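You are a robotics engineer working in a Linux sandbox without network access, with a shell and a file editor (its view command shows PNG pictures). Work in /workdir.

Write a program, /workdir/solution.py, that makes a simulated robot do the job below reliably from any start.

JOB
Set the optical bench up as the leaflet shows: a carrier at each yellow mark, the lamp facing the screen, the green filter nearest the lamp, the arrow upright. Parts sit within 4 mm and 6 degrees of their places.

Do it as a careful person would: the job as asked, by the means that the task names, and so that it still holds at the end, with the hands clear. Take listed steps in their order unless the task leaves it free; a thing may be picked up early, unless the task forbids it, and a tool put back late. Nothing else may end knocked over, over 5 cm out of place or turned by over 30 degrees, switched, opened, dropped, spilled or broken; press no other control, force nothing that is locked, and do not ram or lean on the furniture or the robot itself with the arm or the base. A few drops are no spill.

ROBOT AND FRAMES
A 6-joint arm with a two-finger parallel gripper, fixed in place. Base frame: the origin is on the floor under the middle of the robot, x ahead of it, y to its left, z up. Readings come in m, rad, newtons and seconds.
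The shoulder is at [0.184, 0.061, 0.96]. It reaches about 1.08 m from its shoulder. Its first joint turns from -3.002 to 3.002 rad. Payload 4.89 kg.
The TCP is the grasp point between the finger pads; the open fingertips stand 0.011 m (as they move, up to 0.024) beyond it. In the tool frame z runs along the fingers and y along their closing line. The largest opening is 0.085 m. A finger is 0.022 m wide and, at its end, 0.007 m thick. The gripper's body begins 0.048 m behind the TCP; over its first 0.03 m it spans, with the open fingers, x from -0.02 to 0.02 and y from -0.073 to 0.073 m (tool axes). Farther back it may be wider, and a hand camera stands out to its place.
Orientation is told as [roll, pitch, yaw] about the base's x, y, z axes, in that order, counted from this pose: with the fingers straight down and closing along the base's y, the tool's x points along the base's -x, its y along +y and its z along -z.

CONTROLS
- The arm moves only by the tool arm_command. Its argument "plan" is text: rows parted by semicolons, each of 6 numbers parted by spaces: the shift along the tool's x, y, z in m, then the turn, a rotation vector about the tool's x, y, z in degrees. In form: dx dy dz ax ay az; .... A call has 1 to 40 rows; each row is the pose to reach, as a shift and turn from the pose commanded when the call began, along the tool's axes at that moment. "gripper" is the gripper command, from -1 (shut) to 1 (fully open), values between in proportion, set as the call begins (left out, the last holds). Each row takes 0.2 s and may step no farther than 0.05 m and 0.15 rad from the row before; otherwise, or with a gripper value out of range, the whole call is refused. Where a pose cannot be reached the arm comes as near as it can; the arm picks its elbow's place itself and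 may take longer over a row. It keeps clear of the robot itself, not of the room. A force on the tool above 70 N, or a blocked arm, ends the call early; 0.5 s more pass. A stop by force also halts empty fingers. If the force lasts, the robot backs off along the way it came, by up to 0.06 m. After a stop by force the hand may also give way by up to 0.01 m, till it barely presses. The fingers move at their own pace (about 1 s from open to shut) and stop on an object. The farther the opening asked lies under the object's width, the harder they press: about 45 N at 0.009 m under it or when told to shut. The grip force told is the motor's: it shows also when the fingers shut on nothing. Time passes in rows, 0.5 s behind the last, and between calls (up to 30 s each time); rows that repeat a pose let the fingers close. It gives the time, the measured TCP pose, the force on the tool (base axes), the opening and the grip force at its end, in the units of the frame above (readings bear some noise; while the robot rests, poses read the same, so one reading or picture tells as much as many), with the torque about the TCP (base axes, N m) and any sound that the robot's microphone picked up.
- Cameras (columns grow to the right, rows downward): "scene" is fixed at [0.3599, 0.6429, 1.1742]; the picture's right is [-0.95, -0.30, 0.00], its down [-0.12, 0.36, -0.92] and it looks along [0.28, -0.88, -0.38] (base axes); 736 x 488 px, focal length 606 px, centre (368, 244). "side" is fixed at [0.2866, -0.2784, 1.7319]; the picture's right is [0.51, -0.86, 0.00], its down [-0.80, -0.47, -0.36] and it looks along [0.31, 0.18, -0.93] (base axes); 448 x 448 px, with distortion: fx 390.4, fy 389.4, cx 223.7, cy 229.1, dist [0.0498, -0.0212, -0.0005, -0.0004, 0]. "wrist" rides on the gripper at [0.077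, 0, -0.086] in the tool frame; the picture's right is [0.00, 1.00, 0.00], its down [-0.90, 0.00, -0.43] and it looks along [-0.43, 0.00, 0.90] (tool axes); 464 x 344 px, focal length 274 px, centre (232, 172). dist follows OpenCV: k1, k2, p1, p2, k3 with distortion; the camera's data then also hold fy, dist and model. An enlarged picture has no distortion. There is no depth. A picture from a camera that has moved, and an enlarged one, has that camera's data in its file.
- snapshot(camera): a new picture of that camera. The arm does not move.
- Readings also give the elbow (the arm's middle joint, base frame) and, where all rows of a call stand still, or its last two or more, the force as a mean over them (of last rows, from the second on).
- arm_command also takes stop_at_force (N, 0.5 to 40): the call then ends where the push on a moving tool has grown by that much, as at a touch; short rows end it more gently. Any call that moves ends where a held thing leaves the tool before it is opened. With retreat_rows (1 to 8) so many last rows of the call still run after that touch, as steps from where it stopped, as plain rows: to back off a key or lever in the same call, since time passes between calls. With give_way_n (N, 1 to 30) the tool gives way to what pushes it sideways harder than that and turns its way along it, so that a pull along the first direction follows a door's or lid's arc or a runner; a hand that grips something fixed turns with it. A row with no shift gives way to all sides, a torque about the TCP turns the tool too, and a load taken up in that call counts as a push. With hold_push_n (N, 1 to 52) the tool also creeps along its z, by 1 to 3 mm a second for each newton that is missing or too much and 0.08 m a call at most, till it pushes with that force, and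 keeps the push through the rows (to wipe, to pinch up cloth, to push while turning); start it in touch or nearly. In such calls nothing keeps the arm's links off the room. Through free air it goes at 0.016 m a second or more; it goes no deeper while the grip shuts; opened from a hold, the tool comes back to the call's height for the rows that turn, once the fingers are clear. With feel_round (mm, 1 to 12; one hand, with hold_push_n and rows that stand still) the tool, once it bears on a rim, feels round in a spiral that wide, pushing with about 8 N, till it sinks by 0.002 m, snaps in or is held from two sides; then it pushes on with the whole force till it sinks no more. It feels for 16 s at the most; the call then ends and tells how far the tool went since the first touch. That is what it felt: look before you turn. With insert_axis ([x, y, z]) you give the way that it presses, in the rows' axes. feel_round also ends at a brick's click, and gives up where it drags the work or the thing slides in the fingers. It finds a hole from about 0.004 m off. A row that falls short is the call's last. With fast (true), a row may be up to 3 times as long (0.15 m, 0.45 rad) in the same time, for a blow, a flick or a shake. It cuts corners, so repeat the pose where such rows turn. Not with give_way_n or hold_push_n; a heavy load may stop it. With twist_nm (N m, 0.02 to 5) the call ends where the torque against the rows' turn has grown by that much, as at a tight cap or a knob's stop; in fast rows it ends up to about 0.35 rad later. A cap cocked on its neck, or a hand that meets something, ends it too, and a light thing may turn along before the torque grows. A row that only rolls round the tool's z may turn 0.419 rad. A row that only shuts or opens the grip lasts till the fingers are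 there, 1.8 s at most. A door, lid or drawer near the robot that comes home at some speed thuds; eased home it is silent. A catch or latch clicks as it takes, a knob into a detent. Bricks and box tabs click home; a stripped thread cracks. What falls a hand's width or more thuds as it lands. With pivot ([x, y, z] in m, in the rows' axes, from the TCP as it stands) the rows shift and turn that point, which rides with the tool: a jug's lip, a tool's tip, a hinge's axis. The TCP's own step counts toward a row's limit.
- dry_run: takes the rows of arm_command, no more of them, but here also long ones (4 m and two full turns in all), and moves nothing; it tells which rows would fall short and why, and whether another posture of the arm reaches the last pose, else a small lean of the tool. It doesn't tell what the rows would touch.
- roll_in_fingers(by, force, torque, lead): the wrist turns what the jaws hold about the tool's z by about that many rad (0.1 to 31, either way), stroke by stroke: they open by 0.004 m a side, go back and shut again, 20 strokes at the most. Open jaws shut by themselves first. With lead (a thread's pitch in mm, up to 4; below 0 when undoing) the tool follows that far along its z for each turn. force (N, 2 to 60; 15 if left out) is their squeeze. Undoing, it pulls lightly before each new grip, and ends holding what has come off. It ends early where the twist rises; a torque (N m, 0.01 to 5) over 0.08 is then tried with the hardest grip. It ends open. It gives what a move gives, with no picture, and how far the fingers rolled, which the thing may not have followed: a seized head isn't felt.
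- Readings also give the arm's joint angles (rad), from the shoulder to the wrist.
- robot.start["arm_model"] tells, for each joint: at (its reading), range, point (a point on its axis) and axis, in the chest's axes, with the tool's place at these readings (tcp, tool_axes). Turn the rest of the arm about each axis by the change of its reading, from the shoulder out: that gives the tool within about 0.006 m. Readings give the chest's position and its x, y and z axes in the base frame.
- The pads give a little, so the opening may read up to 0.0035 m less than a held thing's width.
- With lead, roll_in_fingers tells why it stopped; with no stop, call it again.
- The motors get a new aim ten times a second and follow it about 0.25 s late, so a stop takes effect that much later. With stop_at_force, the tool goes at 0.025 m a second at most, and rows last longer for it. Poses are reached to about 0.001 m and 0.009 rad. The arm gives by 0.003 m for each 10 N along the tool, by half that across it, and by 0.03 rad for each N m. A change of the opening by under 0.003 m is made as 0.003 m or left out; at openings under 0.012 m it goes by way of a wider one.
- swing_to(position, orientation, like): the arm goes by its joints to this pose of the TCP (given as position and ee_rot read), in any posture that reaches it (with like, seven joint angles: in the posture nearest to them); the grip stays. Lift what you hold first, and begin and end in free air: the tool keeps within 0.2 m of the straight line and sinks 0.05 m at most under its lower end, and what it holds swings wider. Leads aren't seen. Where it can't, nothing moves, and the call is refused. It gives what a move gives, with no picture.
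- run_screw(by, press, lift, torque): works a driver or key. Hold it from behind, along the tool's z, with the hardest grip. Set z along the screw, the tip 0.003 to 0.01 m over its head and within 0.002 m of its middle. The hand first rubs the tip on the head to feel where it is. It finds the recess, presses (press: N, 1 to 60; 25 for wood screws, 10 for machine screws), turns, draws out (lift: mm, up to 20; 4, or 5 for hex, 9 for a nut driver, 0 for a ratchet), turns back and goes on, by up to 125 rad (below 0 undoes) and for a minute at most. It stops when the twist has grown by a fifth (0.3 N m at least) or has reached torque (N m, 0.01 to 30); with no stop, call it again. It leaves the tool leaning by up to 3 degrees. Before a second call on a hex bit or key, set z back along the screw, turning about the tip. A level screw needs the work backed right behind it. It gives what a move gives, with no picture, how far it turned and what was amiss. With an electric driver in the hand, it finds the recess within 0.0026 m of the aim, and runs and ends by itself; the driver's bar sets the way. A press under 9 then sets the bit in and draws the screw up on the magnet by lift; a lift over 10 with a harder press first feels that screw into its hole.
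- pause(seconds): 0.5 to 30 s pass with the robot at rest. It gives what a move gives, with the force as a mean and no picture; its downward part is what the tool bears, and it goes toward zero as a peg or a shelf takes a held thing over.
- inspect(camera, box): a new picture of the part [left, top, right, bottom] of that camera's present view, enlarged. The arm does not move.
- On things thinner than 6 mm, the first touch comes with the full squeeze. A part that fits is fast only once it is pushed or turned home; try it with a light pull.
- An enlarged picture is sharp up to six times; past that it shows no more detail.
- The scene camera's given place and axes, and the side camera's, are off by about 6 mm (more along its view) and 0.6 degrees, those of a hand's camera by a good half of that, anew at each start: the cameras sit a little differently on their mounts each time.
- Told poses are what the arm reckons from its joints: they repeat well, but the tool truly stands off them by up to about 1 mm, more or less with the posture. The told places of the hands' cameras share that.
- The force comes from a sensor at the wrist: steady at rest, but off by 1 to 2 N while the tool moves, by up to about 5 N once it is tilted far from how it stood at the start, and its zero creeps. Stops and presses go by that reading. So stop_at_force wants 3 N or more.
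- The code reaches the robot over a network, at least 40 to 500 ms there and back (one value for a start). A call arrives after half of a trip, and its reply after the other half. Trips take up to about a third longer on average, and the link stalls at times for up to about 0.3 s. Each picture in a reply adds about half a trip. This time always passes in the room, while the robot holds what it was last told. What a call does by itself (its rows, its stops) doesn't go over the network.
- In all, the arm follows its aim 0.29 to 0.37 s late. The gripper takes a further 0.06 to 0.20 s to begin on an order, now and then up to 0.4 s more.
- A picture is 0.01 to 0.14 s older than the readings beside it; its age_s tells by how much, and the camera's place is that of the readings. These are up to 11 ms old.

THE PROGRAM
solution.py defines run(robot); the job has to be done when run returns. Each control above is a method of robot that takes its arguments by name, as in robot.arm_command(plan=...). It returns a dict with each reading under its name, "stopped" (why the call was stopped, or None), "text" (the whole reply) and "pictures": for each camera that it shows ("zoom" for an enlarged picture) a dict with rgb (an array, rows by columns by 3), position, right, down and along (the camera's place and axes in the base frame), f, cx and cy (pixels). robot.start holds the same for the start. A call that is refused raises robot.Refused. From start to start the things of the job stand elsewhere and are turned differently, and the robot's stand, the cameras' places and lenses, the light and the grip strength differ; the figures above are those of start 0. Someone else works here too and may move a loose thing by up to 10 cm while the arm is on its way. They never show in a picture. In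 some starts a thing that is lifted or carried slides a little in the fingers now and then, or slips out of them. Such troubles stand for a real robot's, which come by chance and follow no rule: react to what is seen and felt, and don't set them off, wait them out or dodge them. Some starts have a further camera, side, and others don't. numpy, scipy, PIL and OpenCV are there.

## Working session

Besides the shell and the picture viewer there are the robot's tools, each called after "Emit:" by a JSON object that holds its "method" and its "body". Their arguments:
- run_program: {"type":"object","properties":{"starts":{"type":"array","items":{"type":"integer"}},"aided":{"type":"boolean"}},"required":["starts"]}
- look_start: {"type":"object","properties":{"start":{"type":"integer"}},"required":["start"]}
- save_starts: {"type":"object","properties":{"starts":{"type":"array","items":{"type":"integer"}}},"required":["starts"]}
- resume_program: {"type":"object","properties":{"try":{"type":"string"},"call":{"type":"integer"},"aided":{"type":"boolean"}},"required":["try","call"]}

Start 0 reads:
t: 0.0
position: [0.3472, -0.2803, 0.988]
ee_rot: [0.0, 0.0, 0.002]
contact_force: [0.0, 0.0, 0.0]
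ft_torque: [0.0, 0.0, 0.0]
finger_gap: 0.0853
finger_force: 0.1
joint angles: [-1.115, -0.202, 0.0, 2.155, 1.953, 1.571, -1.115]
elbow: [0.0289, 0.08, 1.3758]
chest position: [-0.0001, -0.0, 0.9602]
chest axes: [[1.0, 0.0004, 0.0], [-0.0004, 1.0, 0.0], [0.0, 0.0, 1.0]]
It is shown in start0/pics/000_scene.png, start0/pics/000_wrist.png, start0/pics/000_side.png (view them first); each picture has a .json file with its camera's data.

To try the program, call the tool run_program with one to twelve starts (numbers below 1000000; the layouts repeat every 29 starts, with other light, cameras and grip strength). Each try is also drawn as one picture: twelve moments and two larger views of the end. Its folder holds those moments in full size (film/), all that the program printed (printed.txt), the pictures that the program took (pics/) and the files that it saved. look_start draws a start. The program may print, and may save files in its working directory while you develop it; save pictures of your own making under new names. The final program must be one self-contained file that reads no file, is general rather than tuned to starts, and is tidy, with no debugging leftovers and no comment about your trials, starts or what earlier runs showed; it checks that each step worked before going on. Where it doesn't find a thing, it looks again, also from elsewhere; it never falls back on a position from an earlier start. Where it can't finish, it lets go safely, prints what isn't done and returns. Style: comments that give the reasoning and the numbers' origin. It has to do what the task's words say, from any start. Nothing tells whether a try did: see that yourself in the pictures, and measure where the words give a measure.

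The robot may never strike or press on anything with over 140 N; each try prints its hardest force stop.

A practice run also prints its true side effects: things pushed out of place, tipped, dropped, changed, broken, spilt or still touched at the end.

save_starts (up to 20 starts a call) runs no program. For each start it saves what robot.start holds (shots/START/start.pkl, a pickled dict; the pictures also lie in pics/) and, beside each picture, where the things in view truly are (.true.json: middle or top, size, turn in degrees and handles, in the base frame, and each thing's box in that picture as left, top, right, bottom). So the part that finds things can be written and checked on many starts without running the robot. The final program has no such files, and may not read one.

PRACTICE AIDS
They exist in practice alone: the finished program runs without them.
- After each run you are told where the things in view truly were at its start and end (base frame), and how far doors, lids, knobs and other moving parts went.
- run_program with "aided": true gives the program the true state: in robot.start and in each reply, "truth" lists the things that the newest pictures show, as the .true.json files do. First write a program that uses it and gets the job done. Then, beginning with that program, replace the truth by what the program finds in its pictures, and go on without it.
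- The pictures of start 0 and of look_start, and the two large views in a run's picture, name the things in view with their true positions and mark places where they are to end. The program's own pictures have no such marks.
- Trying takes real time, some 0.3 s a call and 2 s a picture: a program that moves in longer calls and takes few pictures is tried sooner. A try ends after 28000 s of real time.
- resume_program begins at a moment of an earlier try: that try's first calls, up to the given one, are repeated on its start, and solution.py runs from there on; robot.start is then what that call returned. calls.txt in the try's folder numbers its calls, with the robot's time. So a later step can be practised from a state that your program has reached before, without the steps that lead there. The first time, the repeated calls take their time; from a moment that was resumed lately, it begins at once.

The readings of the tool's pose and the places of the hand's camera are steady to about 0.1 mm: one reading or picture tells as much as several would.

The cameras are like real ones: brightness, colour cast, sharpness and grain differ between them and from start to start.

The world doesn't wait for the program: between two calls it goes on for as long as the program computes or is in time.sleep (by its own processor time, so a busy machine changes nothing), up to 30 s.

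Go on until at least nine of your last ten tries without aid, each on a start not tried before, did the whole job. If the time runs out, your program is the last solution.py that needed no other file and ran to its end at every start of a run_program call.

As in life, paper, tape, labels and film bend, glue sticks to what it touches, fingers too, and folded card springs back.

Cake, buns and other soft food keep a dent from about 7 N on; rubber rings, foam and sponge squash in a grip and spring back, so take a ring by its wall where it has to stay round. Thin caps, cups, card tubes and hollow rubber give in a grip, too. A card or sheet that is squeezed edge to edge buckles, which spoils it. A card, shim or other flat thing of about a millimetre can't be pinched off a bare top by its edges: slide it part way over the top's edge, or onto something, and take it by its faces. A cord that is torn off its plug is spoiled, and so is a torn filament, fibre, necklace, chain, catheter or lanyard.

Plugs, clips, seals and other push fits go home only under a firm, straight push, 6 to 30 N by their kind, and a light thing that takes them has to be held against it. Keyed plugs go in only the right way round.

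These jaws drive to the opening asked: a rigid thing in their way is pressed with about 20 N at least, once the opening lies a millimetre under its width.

```bash
cd /workdir; ls -laR . | head -50; cat start0/pics/*.json; nproc; free -g; python3 -c "import cv2, scipy, numpy; print(cv2.__version__, scipy.__version__, numpy.__version__)"
```

```text
.:
total 16
drwxr-xr-x  4 agent agent 4096 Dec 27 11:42 .
drwxr-xr-x 22 root  root  4096 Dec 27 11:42 ..
drwxr-xr-x  2 agent agent 4096 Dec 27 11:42 pics
drwxr-xr-x  3 agent agent 4096 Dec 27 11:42 start0

./pics:
total 8
drwxr-xr-x 2 agent agent 4096 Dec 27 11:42 .
drwxr-xr-x 4 agent agent 4096 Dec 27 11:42 ..

./start0:
total 12
drwxr-xr-x 3 agent agent 4096 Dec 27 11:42 .
drwxr-xr-x 4 agent agent 4096 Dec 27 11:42 ..
drwxr-xr-x 2 agent agent 4096 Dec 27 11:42 pics

./start0/pics:
total 1024
drwxr-xr-x 2 agent agent   4096 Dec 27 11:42 .
drwxr-xr-x 3 agent agent   4096 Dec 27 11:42 ..
-rw-r--r-- 1 agent agent    198 Jan  1  1970 000_scene.json
-rw-r--r-- 1 agent agent 466607 Jan  1  1970 000_scene.png
-rw-r--r-- 1 agent agent    277 Jan  1  1970 000_side.json
-rw-r--r-- 1 agent agent 324044 Jan  1  1970 000_side.png
-rw-r--r-- 1 agent agent    197 Jan  1  1970 000_wrist.json
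-rw-r--r-- 1 agent agent 233101 Jan  1  1970 000_wrist.png
{"position": [0.3599, 0.6429, 1.1742], "right": [-0.9531, -0.3028, 0.0], "down": [-0.1156, 0.3641, -0.9242], "along": [0.2798, -0.8808, -0.382], "f": 606.0, "cx": 368.0, "cy": 244.0, "age_s": 0.045}{"position": [0.2866, -0.2784, 1.7319], "right": [0.5071, -0.8619, 0.0], "down": [-0.8042, -0.4731, -0.3598], "along": [0.3101, 0.1825, -0.933], "f": 390.4, "cx": 223.7, "cy": 229.1, "fy": 389.4, "dist": [0.0498, -0.0212, -0.0005, -0.0004, 0], "model": "radial", "age_s": 0.03}{"position": [0.2711, -0.2801, 1.0749], "right": [-0.0026, 1.0, -0.0002], "down": [0.9031, 0.0024, 0.4294], "along": [0.4294, 0.0008, -0.9031], "f": 274.4, "cx": 232.0, "cy": 172.0, "age_s": 0.022}2
               total        used        free      shared  buff/cache   available
Mem:               3           0           3           0           0           3
Swap:              0           0           0
4.12.0 1.16.1 2.3.5
```

View /workdir/start0/pics/000_scene.png

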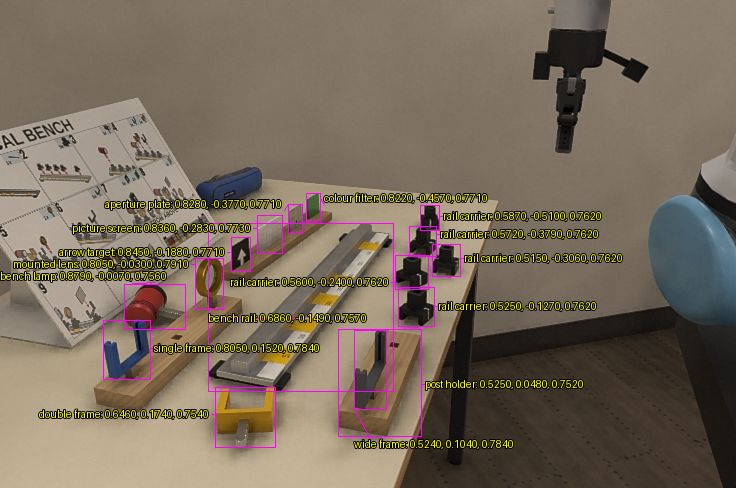

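View /workdir/start0/pics/000_wrist.png

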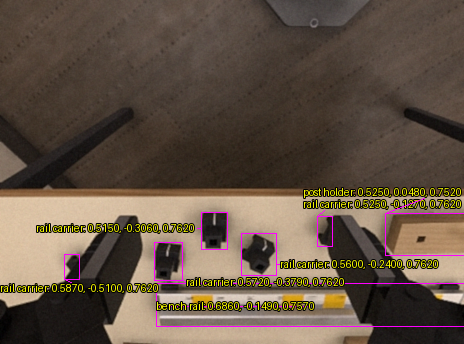

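View /workdir/start0/pics/000_side.png

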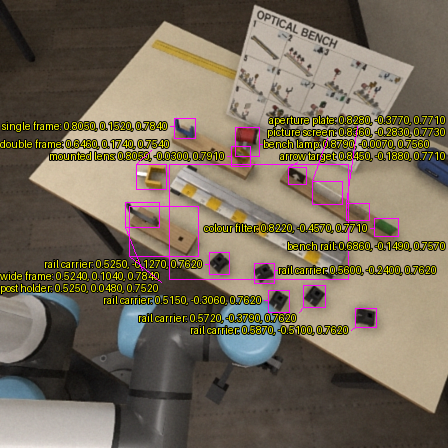

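Emit:
{"method": "save_starts", "body": {"starts": [0,1,2,3,4,5,6,7,8,9,10,11,12,13,14,15,16,17,18,19]}}

```text
shots/0: start.pkl, pics/000_scene.true.json, pics/000_wrist.true.json, pics/000_side.true.json
shots/1: start.pkl, pics/000_scene.true.json, pics/000_wrist.true.json, pics/000_side.true.json
shots/2: start.pkl, pics/000_scene.true.json, pics/000_wrist.true.json, pics/000_side.true.json
shots/3: start.pkl, pics/000_scene.true.json, pics/000_wrist.true.json, pics/000_side.true.json
shots/4: start.pkl, pics/000_scene.true.json, pics/000_wrist.true.json, pics/000_side.true.json
shots/5: start.pkl, pics/000_scene.true.json, pics/000_wrist.true.json, pics/000_side.true.json
shots/6: start.pkl, pics/000_scene.true.json, pics/000_wrist.true.json, pics/000_side.true.json
shots/7: start.pkl, pics/000_scene.true.json, pics/000_wrist.true.json, pics/000_side.true.json
shots/8: start.pkl, pics/000_scene.true.json, pics/000_wrist.true.json, pics/000_side.true.json
shots/9: start.pkl, pics/000_scene.true.json, pics/000_wrist.true.json, pics/000_side.true.json
shots/10: start.pkl, pics/000_scene.true.json, pics/000_wrist.true.json, pics/000_side.true.json
shots/11: start.pkl, pics/000_scene.true.json, pics/000_wrist.true.json, pics/000_side.true.json
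shots/12: start.pkl, pics/000_scene.true.json, pics/000_wrist.true.json, pics/000_side.true.json
shots/13: start.pkl, pics/000_scene.true.json, pics/000_wrist.true.json, pics/000_side.true.json
shots/14: start.pkl, pics/000_scene.true.json, pics/000_wrist.true.json, pics/000_side.true.json
shots/15: start.pkl, pics/000_scene.true.json, pics/000_wrist.true.json, pics/000_side.true.json
shots/16: start.pkl, pics/000_scene.true.json, pics/000_wrist.true.json, pics/000_side.true.json
shots/17: start.pkl, pics/000_scene.true.json, pics/000_wrist.true.json, pics/000_side.true.json
shots/18: start.pkl, pics/000_scene.true.json, pics/000_wrist.true.json, pics/000_side.true.json
shots/19: start.pkl, pics/000_scene.true.json, pics/000_wrist.true.json, pics/000_side.true.json
```

Emit:
{"method": "look_start", "body": {"start": 1}}

```text
t: 0.0
position: [0.4991, -0.207, 1.038]
ee_rot: [0.0, 0.0, 0.0]
contact_force: [0.0, 0.0, 0.0]
ft_torque: [0.0, 0.0, 0.0]
finger_gap: 0.0852
finger_force: 0.0
joint angles: [-0.721, -0.026, 0.0, 1.868, 1.841, 1.571, -0.719]
elbow: [0.0561, 0.013, 1.385]
chest position: [-0.0001, -0.0001, 0.96]
chest axes: [[1.0, 0.0004, 0.0], [-0.0004, 1.0, 0.0], [0.0, 0.0, 1.0]]
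pictures: runs/002_start1/pics/000_scene.png, runs/002_start1/pics/000_wrist.png, runs/002_start1/pics/000_side.png
```

Emit:
{"method": "save_starts", "body": {"starts": [20,21,22,23,24,25,26,27,28]}}

```text
shots/20: start.pkl, pics/000_scene.true.json, pics/000_wrist.true.json, pics/000_side.true.json
shots/21: start.pkl, pics/000_scene.true.json, pics/000_wrist.true.json, pics/000_side.true.json
shots/22: start.pkl, pics/000_scene.true.json, pics/000_wrist.true.json, pics/000_side.true.json
shots/23: start.pkl, pics/000_scene.true.json, pics/000_wrist.true.json, pics/000_side.true.json
shots/24: start.pkl, pics/000_scene.true.json, pics/000_wrist.true.json, pics/000_side.true.json
shots/25: start.pkl, pics/000_scene.true.json, pics/000_wrist.true.json, pics/000_side.true.json
shots/26: start.pkl, pics/000_scene.true.json, pics/000_wrist.true.json, pics/000_side.true.json
shots/27: start.pkl, pics/000_scene.true.json, pics/000_wrist.true.json, pics/000_side.true.json
shots/28: start.pkl, pics/000_scene.true.json, pics/000_wrist.true.json, pics/000_side.true.json
```

```bash
cd /workdir; ls -R shots/0; cat shots/0/pics/000_scene.true.json; python3 -c "
import pickle
d=pickle.load(open('shots/0/start.pkl','rb'))
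for k,v in d.items():
    if k=='pictures':
        for c,p in v.items(): print(c,{a:(b if a!='rgb' else b.shape) for a,b in p.items()})
    else: print(k,v)
"
```

```text
shots/0:
pics
start.pkl

shots/0/pics:
000_scene.json
000_scene.png
000_scene.true.json
000_side.json
000_side.png
000_side.true.json
000_wrist.json
000_wrist.png
000_wrist.true.json
{"time_s": 0.0, "things": [{"name": "bench rail", "centre": [0.686, -0.149, 0.757], "size": [0.51, 0.1, 0.034], "yaw": -90.0, "tilt": 0, "foot_top_z": [0.74, 0.774], "box": [208, 223, 393, 391]}, {"name": "rail carrier", "centre": [0.525, -0.127, 0.762], "size": [0.036, 0.04, 0.044], "yaw": 75.0, "tilt": 0, "foot_top_z": [0.74, 0.784], "box": [398, 287, 434, 326]}, {"name": "rail carrier", "centre": [0.56, -0.24, 0.762], "size": [0.036, 0.04, 0.044], "yaw": 59.0, "tilt": 0, "foot_top_z": [0.74, 0.784], "box": [395, 255, 428, 289]}, {"name": "rail carrier", "centre": [0.515, -0.306, 0.762], "size": [0.036, 0.04, 0.044], "yaw": -92.0, "tilt": 0, "foot_top_z": [0.74, 0.784], "box": [432, 244, 460, 276]}, {"name": "rail carrier", "centre": [0.572, -0.379, 0.762], "size": [0.036, 0.04, 0.044], "yaw": -99.0, "tilt": 0, "foot_top_z": [0.74, 0.784], "box": [409, 226, 436, 256]}, {"name": "rail carrier", "centre": [0.587, -0.51, 0.762], "size": [0.036, 0.04, 0.044], "yaw": -163.0, "tilt": 0, "foot_top_z": [0.74, 0.784], "box": [420, 205, 439, 230]}, {"name": "single frame", "centre": [0.805, 0.152, 0.784], "size": [0.059, 0.012, 0.078], "yaw": -90.0, "tilt": 0, "foot_top_z": [0.745, 0.823], "box": [103, 320, 150, 379]}, {"name": "bench lamp", "centre": [0.879, -0.007, 0.756], "size": [0.045, 0.062, 0.088], "yaw": 12.0, "tilt": 74, "foot_top_z": [0.722, 0.791], "box": [124, 284, 185, 329]}, {"name": "mounted lens", "centre": [0.805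, -0.03, 0.791], "size": [0.056, 0.012, 0.093], "yaw": -90.0, "tilt": 0, "foot_top_z": [0.745, 0.838], "box": [195, 258, 223, 309]}, {"name": "wide frame", "centre": [0.524, 0.104, 0.784], "size": [0.089, 0.012, 0.078], "yaw": -89.0, "tilt": 0, "foot_top_z": [0.745, 0.823], "box": [354, 330, 386, 409]}, {"name": "double frame", "centre": [0.646, 0.174, 0.754], "size": [0.059, 0.028, 0.078], "yaw": 21.0, "tilt": 90, "foot_top_z": [0.74, 0.768], "box": [215, 387, 275, 447]}, {"name": "arrow target", "centre": [0.845, -0.188, 0.771], "size": [0.05, 0.003, 0.056], "yaw": -95.0, "tilt": 2, "foot_top_z": [0.743, 0.799], "box": [231, 237, 250, 271]}, {"name": "picture screen", "centre": [0.836, -0.283, 0.773], "size": [0.08, 0.003, 0.06], "yaw": -95.0, "tilt": 2, "foot_top_z": [0.743, 0.803], "box": [257, 215, 282, 253]}, {"name": "aperture plate", "centre": [0.828, -0.377, 0.771], "size": [0.05, 0.003, 0.056], "yaw": -95.0, "tilt": 2, "foot_top_z": [0.743, 0.799], "box": [288, 204, 302, 233]}, {"name": "colour filter", "centre": [0.822, -0.457, 0.771], "size": [0.05, 0.003, 0.056], "yaw": -95.0, "tilt": 2, "foot_top_z": [0.743, 0.799], "box": [306, 193, 320, 220]}, {"name": "post holder", "centre": [0.525, 0.048, 0.752], "size": [0.18, 0.056, 0.024], "yaw": -89.0, "tilt": 0, "foot_top_z": [0.74, 0.764], "box": [338, 329, 421, 436]}]}stopped None
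text t: 0.0
position: [0.3472, -0.2803, 0.988]
ee_rot: [0.0, 0.0, 0.002]
contact_force: [0.0, 0.0, 0.0]
ft_torque: [0.0, 0.0, 0.0]
finger_gap: 0.0853
finger_force: 0.1
joint angles: [-1.115, -0.202, 0.0, 2.155, 1.953, 1.571, -1.115]
elbow: [0.0289, 0.08, 1.3758]
chest position: [-0.0001, -0.0, 0.9602]
chest axes: [[1.0, 0.0004, 0.0], [-0.0004, 1.0, 0.0], [0.0, 0.0, 1.0]]
t 0.0
position [0.3472, -0.2803, 0.988]
ee_rot [0.0, 0.0, 0.002]
contact_force [0.0, 0.0, 0.0]
ft_torque [0.0, 0.0, 0.0]
finger_gap 0.0853
finger_force 0.1
joint angles [-1.115, -0.202, 0.0, 2.155, 1.953, 1.571, -1.115]
elbow [0.0289, 0.08, 1.3758]
chest position [-0.0001, -0.0, 0.9602]
chest axes [[1.0, 0.0004, 0.0], [-0.0004, 1.0, 0.0], [0.0, 0.0, 1.0]]
scene {'position': array([0.3599, 0.6429, 1.1742]), 'right': array([-0.9531, -0.3028,  0.    ]), 'down': array([-0.1156,  0.3641, -0.9242]), 'along': array([ 0.2798, -0.8808, -0.382 ]), 'f': 606.0, 'cx': 368.0, 'cy': 244.0, 'age_s': 0.045, 'rgb': (488, 736, 3)}
wrist {'position': array([ 0.2711, -0.2801,  1.0749]), 'right': array([-2.6e-03,  1.0e+00, -2.0e-04]), 'down': array([0.9031, 0.0024, 0.4294]), 'along': array([ 4.294e-01,  8.000e-04, -9.031e-01]), 'f': 274.4, 'cx': 232.0, 'cy': 172.0, 'age_s': 0.022, 'rgb': (344, 464, 3)}
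side {'position': array([ 0.2866, -0.2784,  1.7319]), 'right': array([ 0.5071, -0.8619,  0.    ]), 'down': array([-0.8042, -0.4731, -0.3598]), 'along': array([ 0.3101,  0.1825, -0.933 ]), 'f': 390.4, 'cx': 223.7, 'cy': 229.1, 'fy': 389.4, 'dist': array([ 0.0498, -0.0212, -0.0005, -0.0004,  0.    ]), 'model': 'radial', 'age_s': 0.03, 'rgb': (448, 448, 3)}
arm_model {'at': [-1.11474, -0.20281, 0.0, 2.15548, 1.95267, 1.5708, -1.11579], 'range': [[-2.96706, 2.96706], [-1.65806, 1.95477], [0.0, 0.0], [0.03491, 2.86234], [-1.15192, 4.76475], [-2.96706, 2.96706], [-3.05433, 3.05433]], 'point': [[0.06, 0.0, 0.0], [0.1839, 0.0608, 0.0], [0.1839, 0.0608, 0.0], [0.0286, 0.0799, 0.4163], [0.1888, -0.2467, 0.2702], [0.3028, -0.1907, 0.2702], [0.3469, -0.2805, 0.1702]], 'axis': [[0.0, 0.0, 1.0], [0.8978, 0.4404, 0.0], [0.0, 0.0, 0.0], [0.8978, 0.4404, 0.0], [-0.8978, -0.4404, 0.0], [-0.4404, 0.8978, 0.0], [0.0, 0.0, -1.0]], 'slides': [False, False, False, False, False, False, False], 'tcp': [0.3469, -0.2805, 0.0282], 'tool_axes': [[-1.0, -0.001, 0.0], [-0.001, 1.0, 0.0], [0.0, 0.0, -1.0]]}
```

View /workdir/runs/002_start1/pics/000_scene.png

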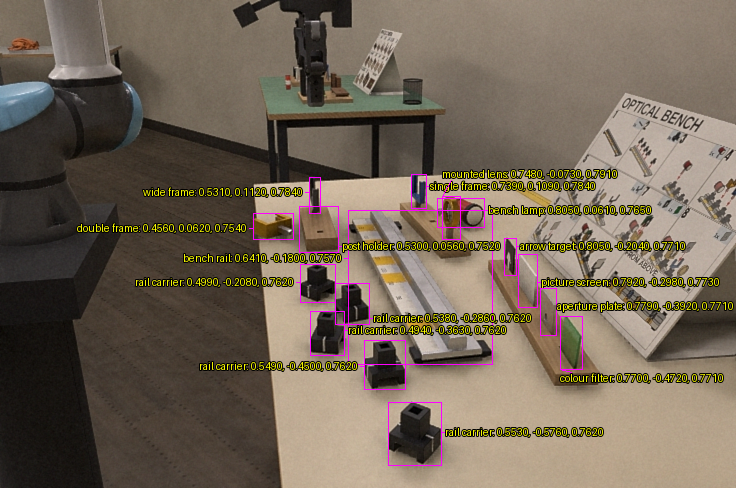

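```bash
cd /workdir; cat > lay.py <<'E'
import json,pickle,sys
for s in range(29):
    th={}
    for c in ['scene','side','wrist']:
        try: d=json.load(open(f'shots/{s}/pics/000_{c}.true.json'))
        except: continue
        for t in d['things']: th[(t['name'],tuple(t['centre']))]=t
    p=pickle.load(open(f'shots/{s}/start.pkl','rb'))
    print('==',s,p['position'],p['ee_rot'],list(p['pictures']),p['pictures']['scene']['position'],p['pictures']['scene']['f'],p['pictures']['wrist']['f'],p['pictures']['wrist']['rgb'].shape, p['chest position'])
    if len(sys.argv)>1:
      for t in th.values():
        if sys.argv[1]=='all' or sys.argv[1] in t['name']:
          print('   ',t['name'],t['centre'],t['size'],t['yaw'],t['tilt'],t['foot_top_z'],t.get('handles',''))
E
python3 lay.py all | head -120
cat > solution.py <<'E'
def run(robot):
    r=robot.inspect(camera='side',box=[225,0,420,170])
    r=robot.inspect(camera='side',box=[235,10,325,100])
    r=robot.inspect(camera='side',box=[310,40,400,130])
    r=robot.inspect(camera='side',box=[225,70,315,160])
    r=robot.inspect(camera='side',box=[300,90,390,180])
    r=robot.inspect(camera='scene',box=[0,90,220,350])
    r=robot.inspect(camera='scene',box=[80,240,290,450])
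    r=robot.inspect(camera='scene',box=[200,180,400,400])
    r=robot.inspect(camera='scene',box=[330,230,480,440])
    print(r['text'])
    print({k:(v if k!='rgb' else v.shape) for k,v in r['pictures']['zoom'].items()})
E
```

```text
== 0 [0.3472, -0.2803, 0.988] [0.0, 0.0, 0.002] ['scene', 'wrist', 'side'] [0.3599 0.6429 1.1742] 606.0 274.4 (344, 464, 3) [-0.0001, -0.0, 0.9602]
    bench rail [0.686, -0.149, 0.757] [0.51, 0.1, 0.034] -90.0 0 [0.74, 0.774] 
    rail carrier [0.525, -0.127, 0.762] [0.036, 0.04, 0.044] 75.0 0 [0.74, 0.784] 
    rail carrier [0.56, -0.24, 0.762] [0.036, 0.04, 0.044] 59.0 0 [0.74, 0.784] 
    rail carrier [0.515, -0.306, 0.762] [0.036, 0.04, 0.044] -92.0 0 [0.74, 0.784] 
    rail carrier [0.572, -0.379, 0.762] [0.036, 0.04, 0.044] -99.0 0 [0.74, 0.784] 
    rail carrier [0.587, -0.51, 0.762] [0.036, 0.04, 0.044] -163.0 0 [0.74, 0.784] 
    single frame [0.805, 0.152, 0.784] [0.059, 0.012, 0.078] -90.0 0 [0.745, 0.823] 
    bench lamp [0.879, -0.007, 0.756] [0.045, 0.062, 0.088] 12.0 74 [0.722, 0.791] 
    mounted lens [0.805, -0.03, 0.791] [0.056, 0.012, 0.093] -90.0 0 [0.745, 0.838] 
    wide frame [0.524, 0.104, 0.784] [0.089, 0.012, 0.078] -89.0 0 [0.745, 0.823] 
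    double frame [0.646, 0.174, 0.754] [0.059, 0.028, 0.078] 21.0 90 [0.74, 0.768] 
    arrow target [0.845, -0.188, 0.771] [0.05, 0.003, 0.056] -95.0 2 [0.743, 0.799] 
    picture screen [0.836, -0.283, 0.773] [0.08, 0.003, 0.06] -95.0 2 [0.743, 0.803] 
    aperture plate [0.828, -0.377, 0.771] [0.05, 0.003, 0.056] -95.0 2 [0.743, 0.799] 
    colour filter [0.822, -0.457, 0.771] [0.05, 0.003, 0.056] -95.0 2 [0.743, 0.799] 
    post holder [0.525, 0.048, 0.752] [0.18, 0.056, 0.024] -89.0 0 [0.74, 0.764] 
== 1 [0.4991, -0.207, 1.038] [0.0, 0.0, 0.0] ['scene', 'wrist', 'side'] [ 0.4041 -1.0842  1.1647] 642.0 274.4 (344, 464, 3) [-0.0001, -0.0001, 0.96]
    bench rail [0.641, -0.18, 0.757] [0.51, 0.1, 0.034] -90.0 0 [0.74, 0.774] 
    rail carrier [0.538, -0.286, 0.762] [0.036, 0.04, 0.044] 12.0 0 [0.74, 0.784] 
    rail carrier [0.499, -0.208, 0.762] [0.036, 0.04, 0.044] -50.0 0 [0.74, 0.784] 
    rail carrier [0.494, -0.363, 0.762] [0.036, 0.04, 0.044] -20.0 0 [0.74, 0.784] 
    rail carrier [0.549, -0.45, 0.762] [0.036, 0.04, 0.044] 94.0 0 [0.74, 0.784] 
    rail carrier [0.553, -0.576, 0.762] [0.036, 0.04, 0.044] 45.0 0 [0.74, 0.784] 
    single frame [0.739, 0.109, 0.784] [0.059, 0.012, 0.078] -87.0 0 [0.745, 0.823] 
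    bench lamp [0.805, 0.061, 0.765] [0.045, 0.062, 0.088] -152.0 99 [0.735, 0.795] 
    mounted lens [0.748, -0.073, 0.791] [0.056, 0.012, 0.093] -87.0 0 [0.745, 0.838] 
    wide frame [0.531, 0.112, 0.784] [0.089, 0.012, 0.078] -91.0 0 [0.745, 0.823] 
    double frame [0.456, 0.062, 0.754] [0.059, 0.028, 0.078] -148.0 90 [0.74, 0.768] 
    arrow target [0.805, -0.204, 0.771] [0.05, 0.003, 0.056] -98.0 2 [0.743, 0.799] 
    picture screen [0.792, -0.298, 0.773] [0.08, 0.003, 0.06] -98.0 2 [0.743, 0.803] 
    aperture plate [0.779, -0.392, 0.771] [0.05, 0.003, 0.056] -98.0 2 [0.743, 0.799] 
    colour filter [0.77, -0.472, 0.771] [0.05, 0.003, 0.056] -98.0 2 [0.743, 0.799] 
    post holder [0.53, 0.056, 0.752] [0.18, 0.056, 0.024] -91.0 0 [0.74, 0.764] 
== 2 [0.5364, -0.1263, 1.0105] [0.002, 0.002, 0.0] ['scene', 'wrist', 'side'] [0.1202 0.7406 1.1577] 670.4 274.4 (344, 464, 3) [0.0001, -0.0001, 0.96]
    bench rail [0.582, -0.083, 0.757] [0.51, 0.1, 0.034] 89.0 0 [0.74, 0.774] 
    rail carrier [0.423, -0.175, 0.762] [0.036, 0.04, 0.044] 167.0 0 [0.74, 0.784] 
    rail carrier [0.4, -0.256, 0.762] [0.036, 0.04, 0.044] 165.0 0 [0.74, 0.784] 
    rail carrier [0.48, -0.186, 0.762] [0.036, 0.04, 0.044] -90.0 0 [0.74, 0.784] 
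    rail carrier [0.479, -0.323, 0.762] [0.036, 0.04, 0.044] 24.0 0 [0.74, 0.784] 
    rail carrier [0.562, -0.396, 0.762] [0.036, 0.04, 0.044] 23.0 0 [0.74, 0.784] 
    single frame [0.705, 0.202, 0.784] [0.059, 0.012, 0.078] -90.0 0 [0.745, 0.823] 
    bench lamp [0.779, 0.034, 0.756] [0.045, 0.062, 0.088] 98.0 74 [0.722, 0.791] 
    mounted lens [0.705, 0.02, 0.791] [0.056, 0.012, 0.093] -90.0 0 [0.745, 0.838] 
    wide frame [0.439, 0.171, 0.784] [0.089, 0.012, 0.078] -74.0 0 [0.745, 0.823] 
    double frame [0.585, 0.279, 0.754] [0.059, 0.028, 0.078] 124.0 90 [0.74, 0.768] 
    arrow target [0.722, -0.147, 0.771] [0.05, 0.003, 0.056] -81.0 2 [0.743, 0.799] 
    picture screen [0.737, -0.241, 0.773] [0.08, 0.003, 0.06] -81.0 2 [0.743, 0.803] 
    aperture plate [0.753, -0.334, 0.771] [0.05, 0.003, 0.056] -81.0 2 [0.743, 0.799] 
    colour filter [0.767, -0.413, 0.771] [0.05, 0.003, 0.056] -81.0 2 [0.743, 0.799] 
    post holder [0.455, 0.118, 0.752] [0.18, 0.056, 0.024] -74.0 0 [0.74, 0.764] 
== 3 [0.4709, -0.0843, 1.045] [-0.001, 0.0, 0.004] ['scene', 'wrist', 'side'] [0.1567 0.6439 1.2198] 597.1 274.4 (344, 464, 3) [0.0001, -0.0001, 0.9598]
    bench rail [0.648, -0.142, 0.757] [0.51, 0.1, 0.034] -91.0 0 [0.74, 0.774] 
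    rail carrier [0.491, -0.1, 0.762] [0.036, 0.04, 0.044] -29.0 0 [0.74, 0.784] 
    rail carrier [0.48, -0.316, 0.762] [0.036, 0.04, 0.044] -76.0 0 [0.74, 0.784] 
    rail carrier [0.542, -0.255, 0.762] [0.036, 0.04, 0.044] -175.0 0 [0.74, 0.784] 
    rail carrier [0.555, -0.461, 0.762] [0.036, 0.04, 0.044] -157.0 0 [0.74, 0.784] 
    rail carrier [0.678, -0.49, 0.762] [0.036, 0.04, 0.044] 62.0 0 [0.74, 0.784] 
    single frame [0.755, 0.152, 0.784] [0.059, 0.012, 0.078] -90.0 0 [0.745, 0.823] 
    bench lamp [0.834, 0.009, 0.756] [0.045, 0.062, 0.088] -8.0 74 [0.722, 0.791] 
    mounted lens [0.755, -0.03, 0.791] [0.056, 0.012, 0.093] -90.0 0 [0.745, 0.838] 
    wide frame [0.529, 0.102, 0.784] [0.089, 0.012, 0.078] -96.0 0 [0.745, 0.823] 
    double frame [0.611, 0.277, 0.754] [0.059, 0.028, 0.078] -134.0 90 [0.74, 0.768] 
    arrow target [0.766, -0.12, 0.771] [0.05, 0.003, 0.056] -87.0 2 [0.743, 0.799] 
    picture screen [0.771, -0.215, 0.773] [0.08, 0.003, 0.06] -87.0 2 [0.743, 0.803] 
    aperture plate [0.775, -0.31, 0.771] [0.05, 0.003, 0.056] -87.0 2 [0.743, 0.799] 
    colour filter [0.781, -0.389, 0.771] [0.05, 0.003, 0.056] -87.0 2 [0.743, 0.799] 
    post holder [0.523, 0.046, 0.752] [0.18, 0.056, 0.024] -96.0 0 [0.74, 0.764] 
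== 4 [0.2794, -0.424, 1.0366] [0.0, 0.0, 0.0] ['scene', 'wrist', 'side'] [0.2926 0.4744 1.2262] 630.7 274.4 (344, 464, 3) [-0.0001, -0.0001, 0.9601]
    bench rail [0.704, -0.187, 0.757] [0.51, 0.1, 0.034] -91.0 0 [0.74, 0.774] 
    rail carrier [0.579, -0.264, 0.762] [0.036, 0.04, 0.044] -163.0 0 [0.74, 0.784] 
    rail carrier [0.606, -0.382, 0.762] [0.036, 0.04, 0.044] -75.0 0 [0.74, 0.784] 
    rail carrier [0.506, -0.284, 0.762] [0.036, 0.04, 0.044] 130.0 0 [0.74, 0.784] 
    rail carrier [0.574, -0.532, 0.762] [0.036, 0.04, 0.044] 36.0 0 [0.74, 0.784] 
    rail carrier [0.575, -0.635, 0.762] [0.036, 0.04, 0.044] -94.0 0 [0.74, 0.784] 
    single frame [0.803, 0.033, 0.784] [0.059, 0.012, 0.078] -90.0 0 [0.745, 0.823] 
    bench lamp [0.871, -0.106, 0.756] [0.045, 0.062, 0.088] 36.0 74 [0.722, 0.791] 
    mounted lens [0.805, -0.149, 0.791] [0.056, 0.012, 0.093] -90.0 0 [0.745, 0.838] 
    wide frame [0.572, 0.036, 0.784] [0.089, 0.012, 0.078] -85.0 0 [0.745, 0.823] 
    double frame [0.581, -0.111, 0.775] [0.059, 0.028, 0.078] -15.0 31 [0.735, 0.816] 
    arrow target [0.814, -0.242, 0.771] [0.05, 0.003, 0.056] -85.0 2 [0.743, 0.799] 
    picture screen [0.822, -0.337, 0.773] [0.08, 0.003, 0.06] -85.0 2 [0.743, 0.803] 
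    aperture plate [0.829, -0.431, 0.771] [0.05, 0.003, 0.056] -85.0 2 [0.743, 0.799] 
    colour filter [0.837, -0.511, 0.771] [0.05, 0.003, 0.056] -85.0 2 [0.743, 0.799] 
== 5 [0.4331, 0.2152, 1.0413] [0.0, 0.0, 0.0] ['scene', 'wrist', 'side'] [0.431  0.6628 1.2049] 670.4 274.4 (344, 464, 3) [-0.0001, -0.0001, 0.9601]
    bench rail [0.752, -0.139, 0.757] [0.51, 0.1, 0.034] -92.0 0 [0.74, 0.774] 
    rail carrier [0.648, -0.216, 0.762] [0.036, 0.04, 0.044] 54.0 0 [0.74, 0.784] 
    rail carrier [0.609, -0.317, 0.762] [0.036, 0.04, 0.044] -62.0 0 [0.74, 0.784] 
    rail carrier [0.59, -0.39, 0.762] [0.036, 0.04, 0.044] -92.0 0 [0.74, 0.784] 
    rail carrier [0.738, -0.503, 0.762] [0.036, 0.04, 0.044] -62.0 0 [0.74, 0.784] 
    rail carrier [0.584, -0.488, 0.762] [0.036, 0.04, 0.044] -144.0 0 [0.74, 0.784] 
    single frame [0.855, 0.102, 0.784] [0.059, 0.012, 0.078] -90.0 0 [0.745, 0.823] 
    bench lamp [0.923, -0.039, 0.765] [0.045, 0.062, 0.088] 173.0 99 [0.735, 0.795] 
    mounted lens [0.855, -0.08, 0.791] [0.056, 0.012, 0.093] -90.0 0 [0.745, 0.838] 
    wide frame [0.622, 0.155, 0.784] [0.089, 0.012, 0.078] -84.0 0 [0.745, 0.823] 
    double frame [0.598, -0.123, 0.754] [0.059, 0.028, 0.078] -12.0 90 [0.74, 0.768] 
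    arrow target [0.886, -0.178, 0.771] [0.05, 0.003, 0.056] -82.0 2 [0.743, 0.799] 
    picture screen [0.898, -0.272, 0.773] [0.08, 0.003, 0.06] -82.0 2 [0.743, 0.803] 
    aperture plate [0.91, -0.366, 0.771] [0.05, 0.003, 0.056] -82.0 2 [0.743, 0.799] 
    colour filter [0.923, -0.445, 0.771] [0.05, 0.003, 0.056] -82.0 2 [0.743, 0.799] 
    post holder [0.628, 0.099, 0.752] [0.18, 0.056, 0.024] -84.0 0 [0.74, 0.764] 
== 6 [0.3886, -0.2557, 1.0522] [0.0, 0.002, 0.0] ['scene', 'wrist', 'side'] [0.5631 0.8152 1.0999] 630.7 274.4 (344, 464, 3) [-0.0, 0.0, 0.9599]
    bench rail [0.741, -0.052, 0.757] [0.51, 0.1, 0.034] -90.0 0 [0.74, 0.774] 
    rail carrier [0.562, 0.04, 0.762] [0.036, 0.04, 0.044] -76.0 0 [0.74, 0.784] 
    rail carrier [0.59, -0.052, 0.762] [0.036, 0.04, 0.044] -148.0 0 [0.74, 0.784] 
    rail carrier [0.65, -0.147, 0.762] [0.036, 0.04, 0.044] 82.0 0 [0.74, 0.784] 
    rail carrier [0.609, -0.262, 0.762] [0.036, 0.04, 0.044] -7.0 0 [0.74, 0.784] 
    rail carrier [0.626, -0.391, 0.762] [0.036, 0.04, 0.044] 99.0 0 [0.74, 0.784] 
    single frame [0.874, 0.291, 0.784] [0.059, 0.012, 0.078] -94.0 0 [0.745, 0.823] 
    bench lamp [0.864, 0.2, 0.789] [0.045, 0.062, 0.088] -94.0 3 [0.743, 0.834] 
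    mounted lens [0.86, 0.11, 0.791] [0.056, 0.012, 0.093] -94.0 0 [0.745, 0.838] 
    wide frame [0.629, 0.262, 0.784] [0.089, 0.012, 0.078] -89.0 0 [0.745, 0.823] 
    double frame [0.689, 0.292, 0.754] [0.059, 0.028, 0.078] 6.0 90 [0.74, 0.768] 
    arrow target [0.843, -0.106, 0.771] [0.05, 0.003, 0.056] -90.0 2 [0.743, 0.799] 
    picture screen [0.843, -0.201, 0.773] [0.08, 0.003, 0.06] -90.0 2 [0.743, 0.803] 
    aperture plate [0.842, -0.296, 0.771] [0.05, 0.003, 0.056] -90.0 2 [0.743, 0.799] 
    colour filter [0.844, -0.376, 0.771] [0.05, 0.003, 0.056] -90.0 2 [0.743, 0.799] 
== 7 [0.5601, 0.0179, 1.0245] [0.0, 0.0, 0.0] ['scene', 'wrist', 'side'] [0.04   0.5124 1.0998] 670.4 274.4 (344, 464, 3) [-0.0, 0.0001, 0.9598]
    bench rail [0.636, -0.132, 0.757] [0.51, 0.1, 0.034] -93.0 0 [0.74, 0.774] 
    rail carrier [0.494, -0.233, 0.762] [0.036, 0.04, 0.044] 5.0 0 [0.74, 0.784] Traceback (most recent call last):
  File "/workdir/lay.py", line 13, in <module>
    print('   ',t['name'],t['centre'],t['size'],t['yaw'],t['tilt'],t['foot_top_z'],t.get('handles',''))
    ~~~~~^^^^^^^^^^^^^^^^^^^^^^^^^^^^^^^^^^^^^^^^^^^^^^^^^^^^^^^^^^^^^^^^^^^^^^^^^^^^^^^^^^^^^^^^^^^^^^
BrokenPipeError: [Errno 32] Broken pipe
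```

Emit:
{"method": "run_program", "body": {"starts": [0]}}

```text
start 0: the program ran to its end; ended at 4 s after 9 calls; force stops 0; side effects: none; picture: runs/004_start0/film.png
truly, at the start (base frame, m): bench rail middle [0.686, -0.149, 0.757], turned -90.0 degrees; rail carrier middle [0.525, -0.127, 0.762], turned 75.0 degrees; rail carrier middle [0.56, -0.24, 0.762], turned 59.0 degrees; rail carrier middle [0.515, -0.306, 0.762], turned -92.0 degrees; rail carrier middle [0.572, -0.379, 0.762], turned -99.0 degrees; rail carrier middle [0.587, -0.51, 0.762], turned -163.0 degrees; single frame middle [0.805, 0.152, 0.784], turned -90.0 degrees; bench lamp middle [0.879, -0.007, 0.756], turned 12.0 degrees; mounted lens middle [0.805, -0.03, 0.791], turned -90.0 degrees; wide frame middle [0.524, 0.104, 0.784], turned -89.0 degrees; double frame middle [0.646, 0.174, 0.754], turned 21.0 degrees; arrow target middle [0.845, -0.188, 0.771], turned -95.0 degrees; picture screen middle [0.836, -0.283, 0.773], turned -95.0 degrees; aperture plate middle [0.828, -0.377, 0.771], turned -95.0 degrees; colour filter middle [0.822, -0.457, 0.771], turned -95.0 degrees; post holder middle [0.525, 0.048, 0.752], turned -89.0 degrees
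truly, at the end (base frame, m): bench rail middle [0.686, -0.149, 0.757], turned -90.0 degrees; rail carrier middle [0.525, -0.127, 0.762], turned 75.0 degrees; rail carrier middle [0.56, -0.24, 0.762], turned 59.0 degrees; rail carrier middle [0.515, -0.306, 0.762], turned -92.0 degrees; rail carrier middle [0.572, -0.379, 0.762], turned -99.0 degrees; rail carrier middle [0.587, -0.51, 0.762], turned -163.0 degrees; single frame middle [0.805, 0.152, 0.784], turned -90.0 degrees; bench lamp middle [0.879, -0.007, 0.756], turned 12.0 degrees; mounted lens middle [0.805, -0.03, 0.791], turned -90.0 degrees; wide frame middle [0.524, 0.104, 0.784], turned -89.0 degrees; double frame middle [0.646, 0.174, 0.754], turned 21.0 degrees; arrow target middle [0.845, -0.188, 0.771], turned -95.0 degrees; picture screen middle [0.836, -0.283, 0.773], turned -95.0 degrees; aperture plate middle [0.828, -0.377, 0.771], turned -95.0 degrees; colour filter middle [0.822, -0.457, 0.771], turned -95.0 degrees; post holder middle [0.525, 0.048, 0.752], turned -89.0 degrees
2.32 times; it has an f, cx and cy of its own
{'position': array([0.3599, 0.6429, 1.1742]), 'right': array([-0.9531, -0.3028,  0.    ]), 'down': array([-0.1156,  0.3641, -0.9242]), 'along': array([ 0.2798, -0.8808, -0.382 ]), 'f': 1408.1, 'cx': 282.0, 'cy': 32.5, 'age_s': 0.053, 'rgb': (488, 736, 3)}
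```

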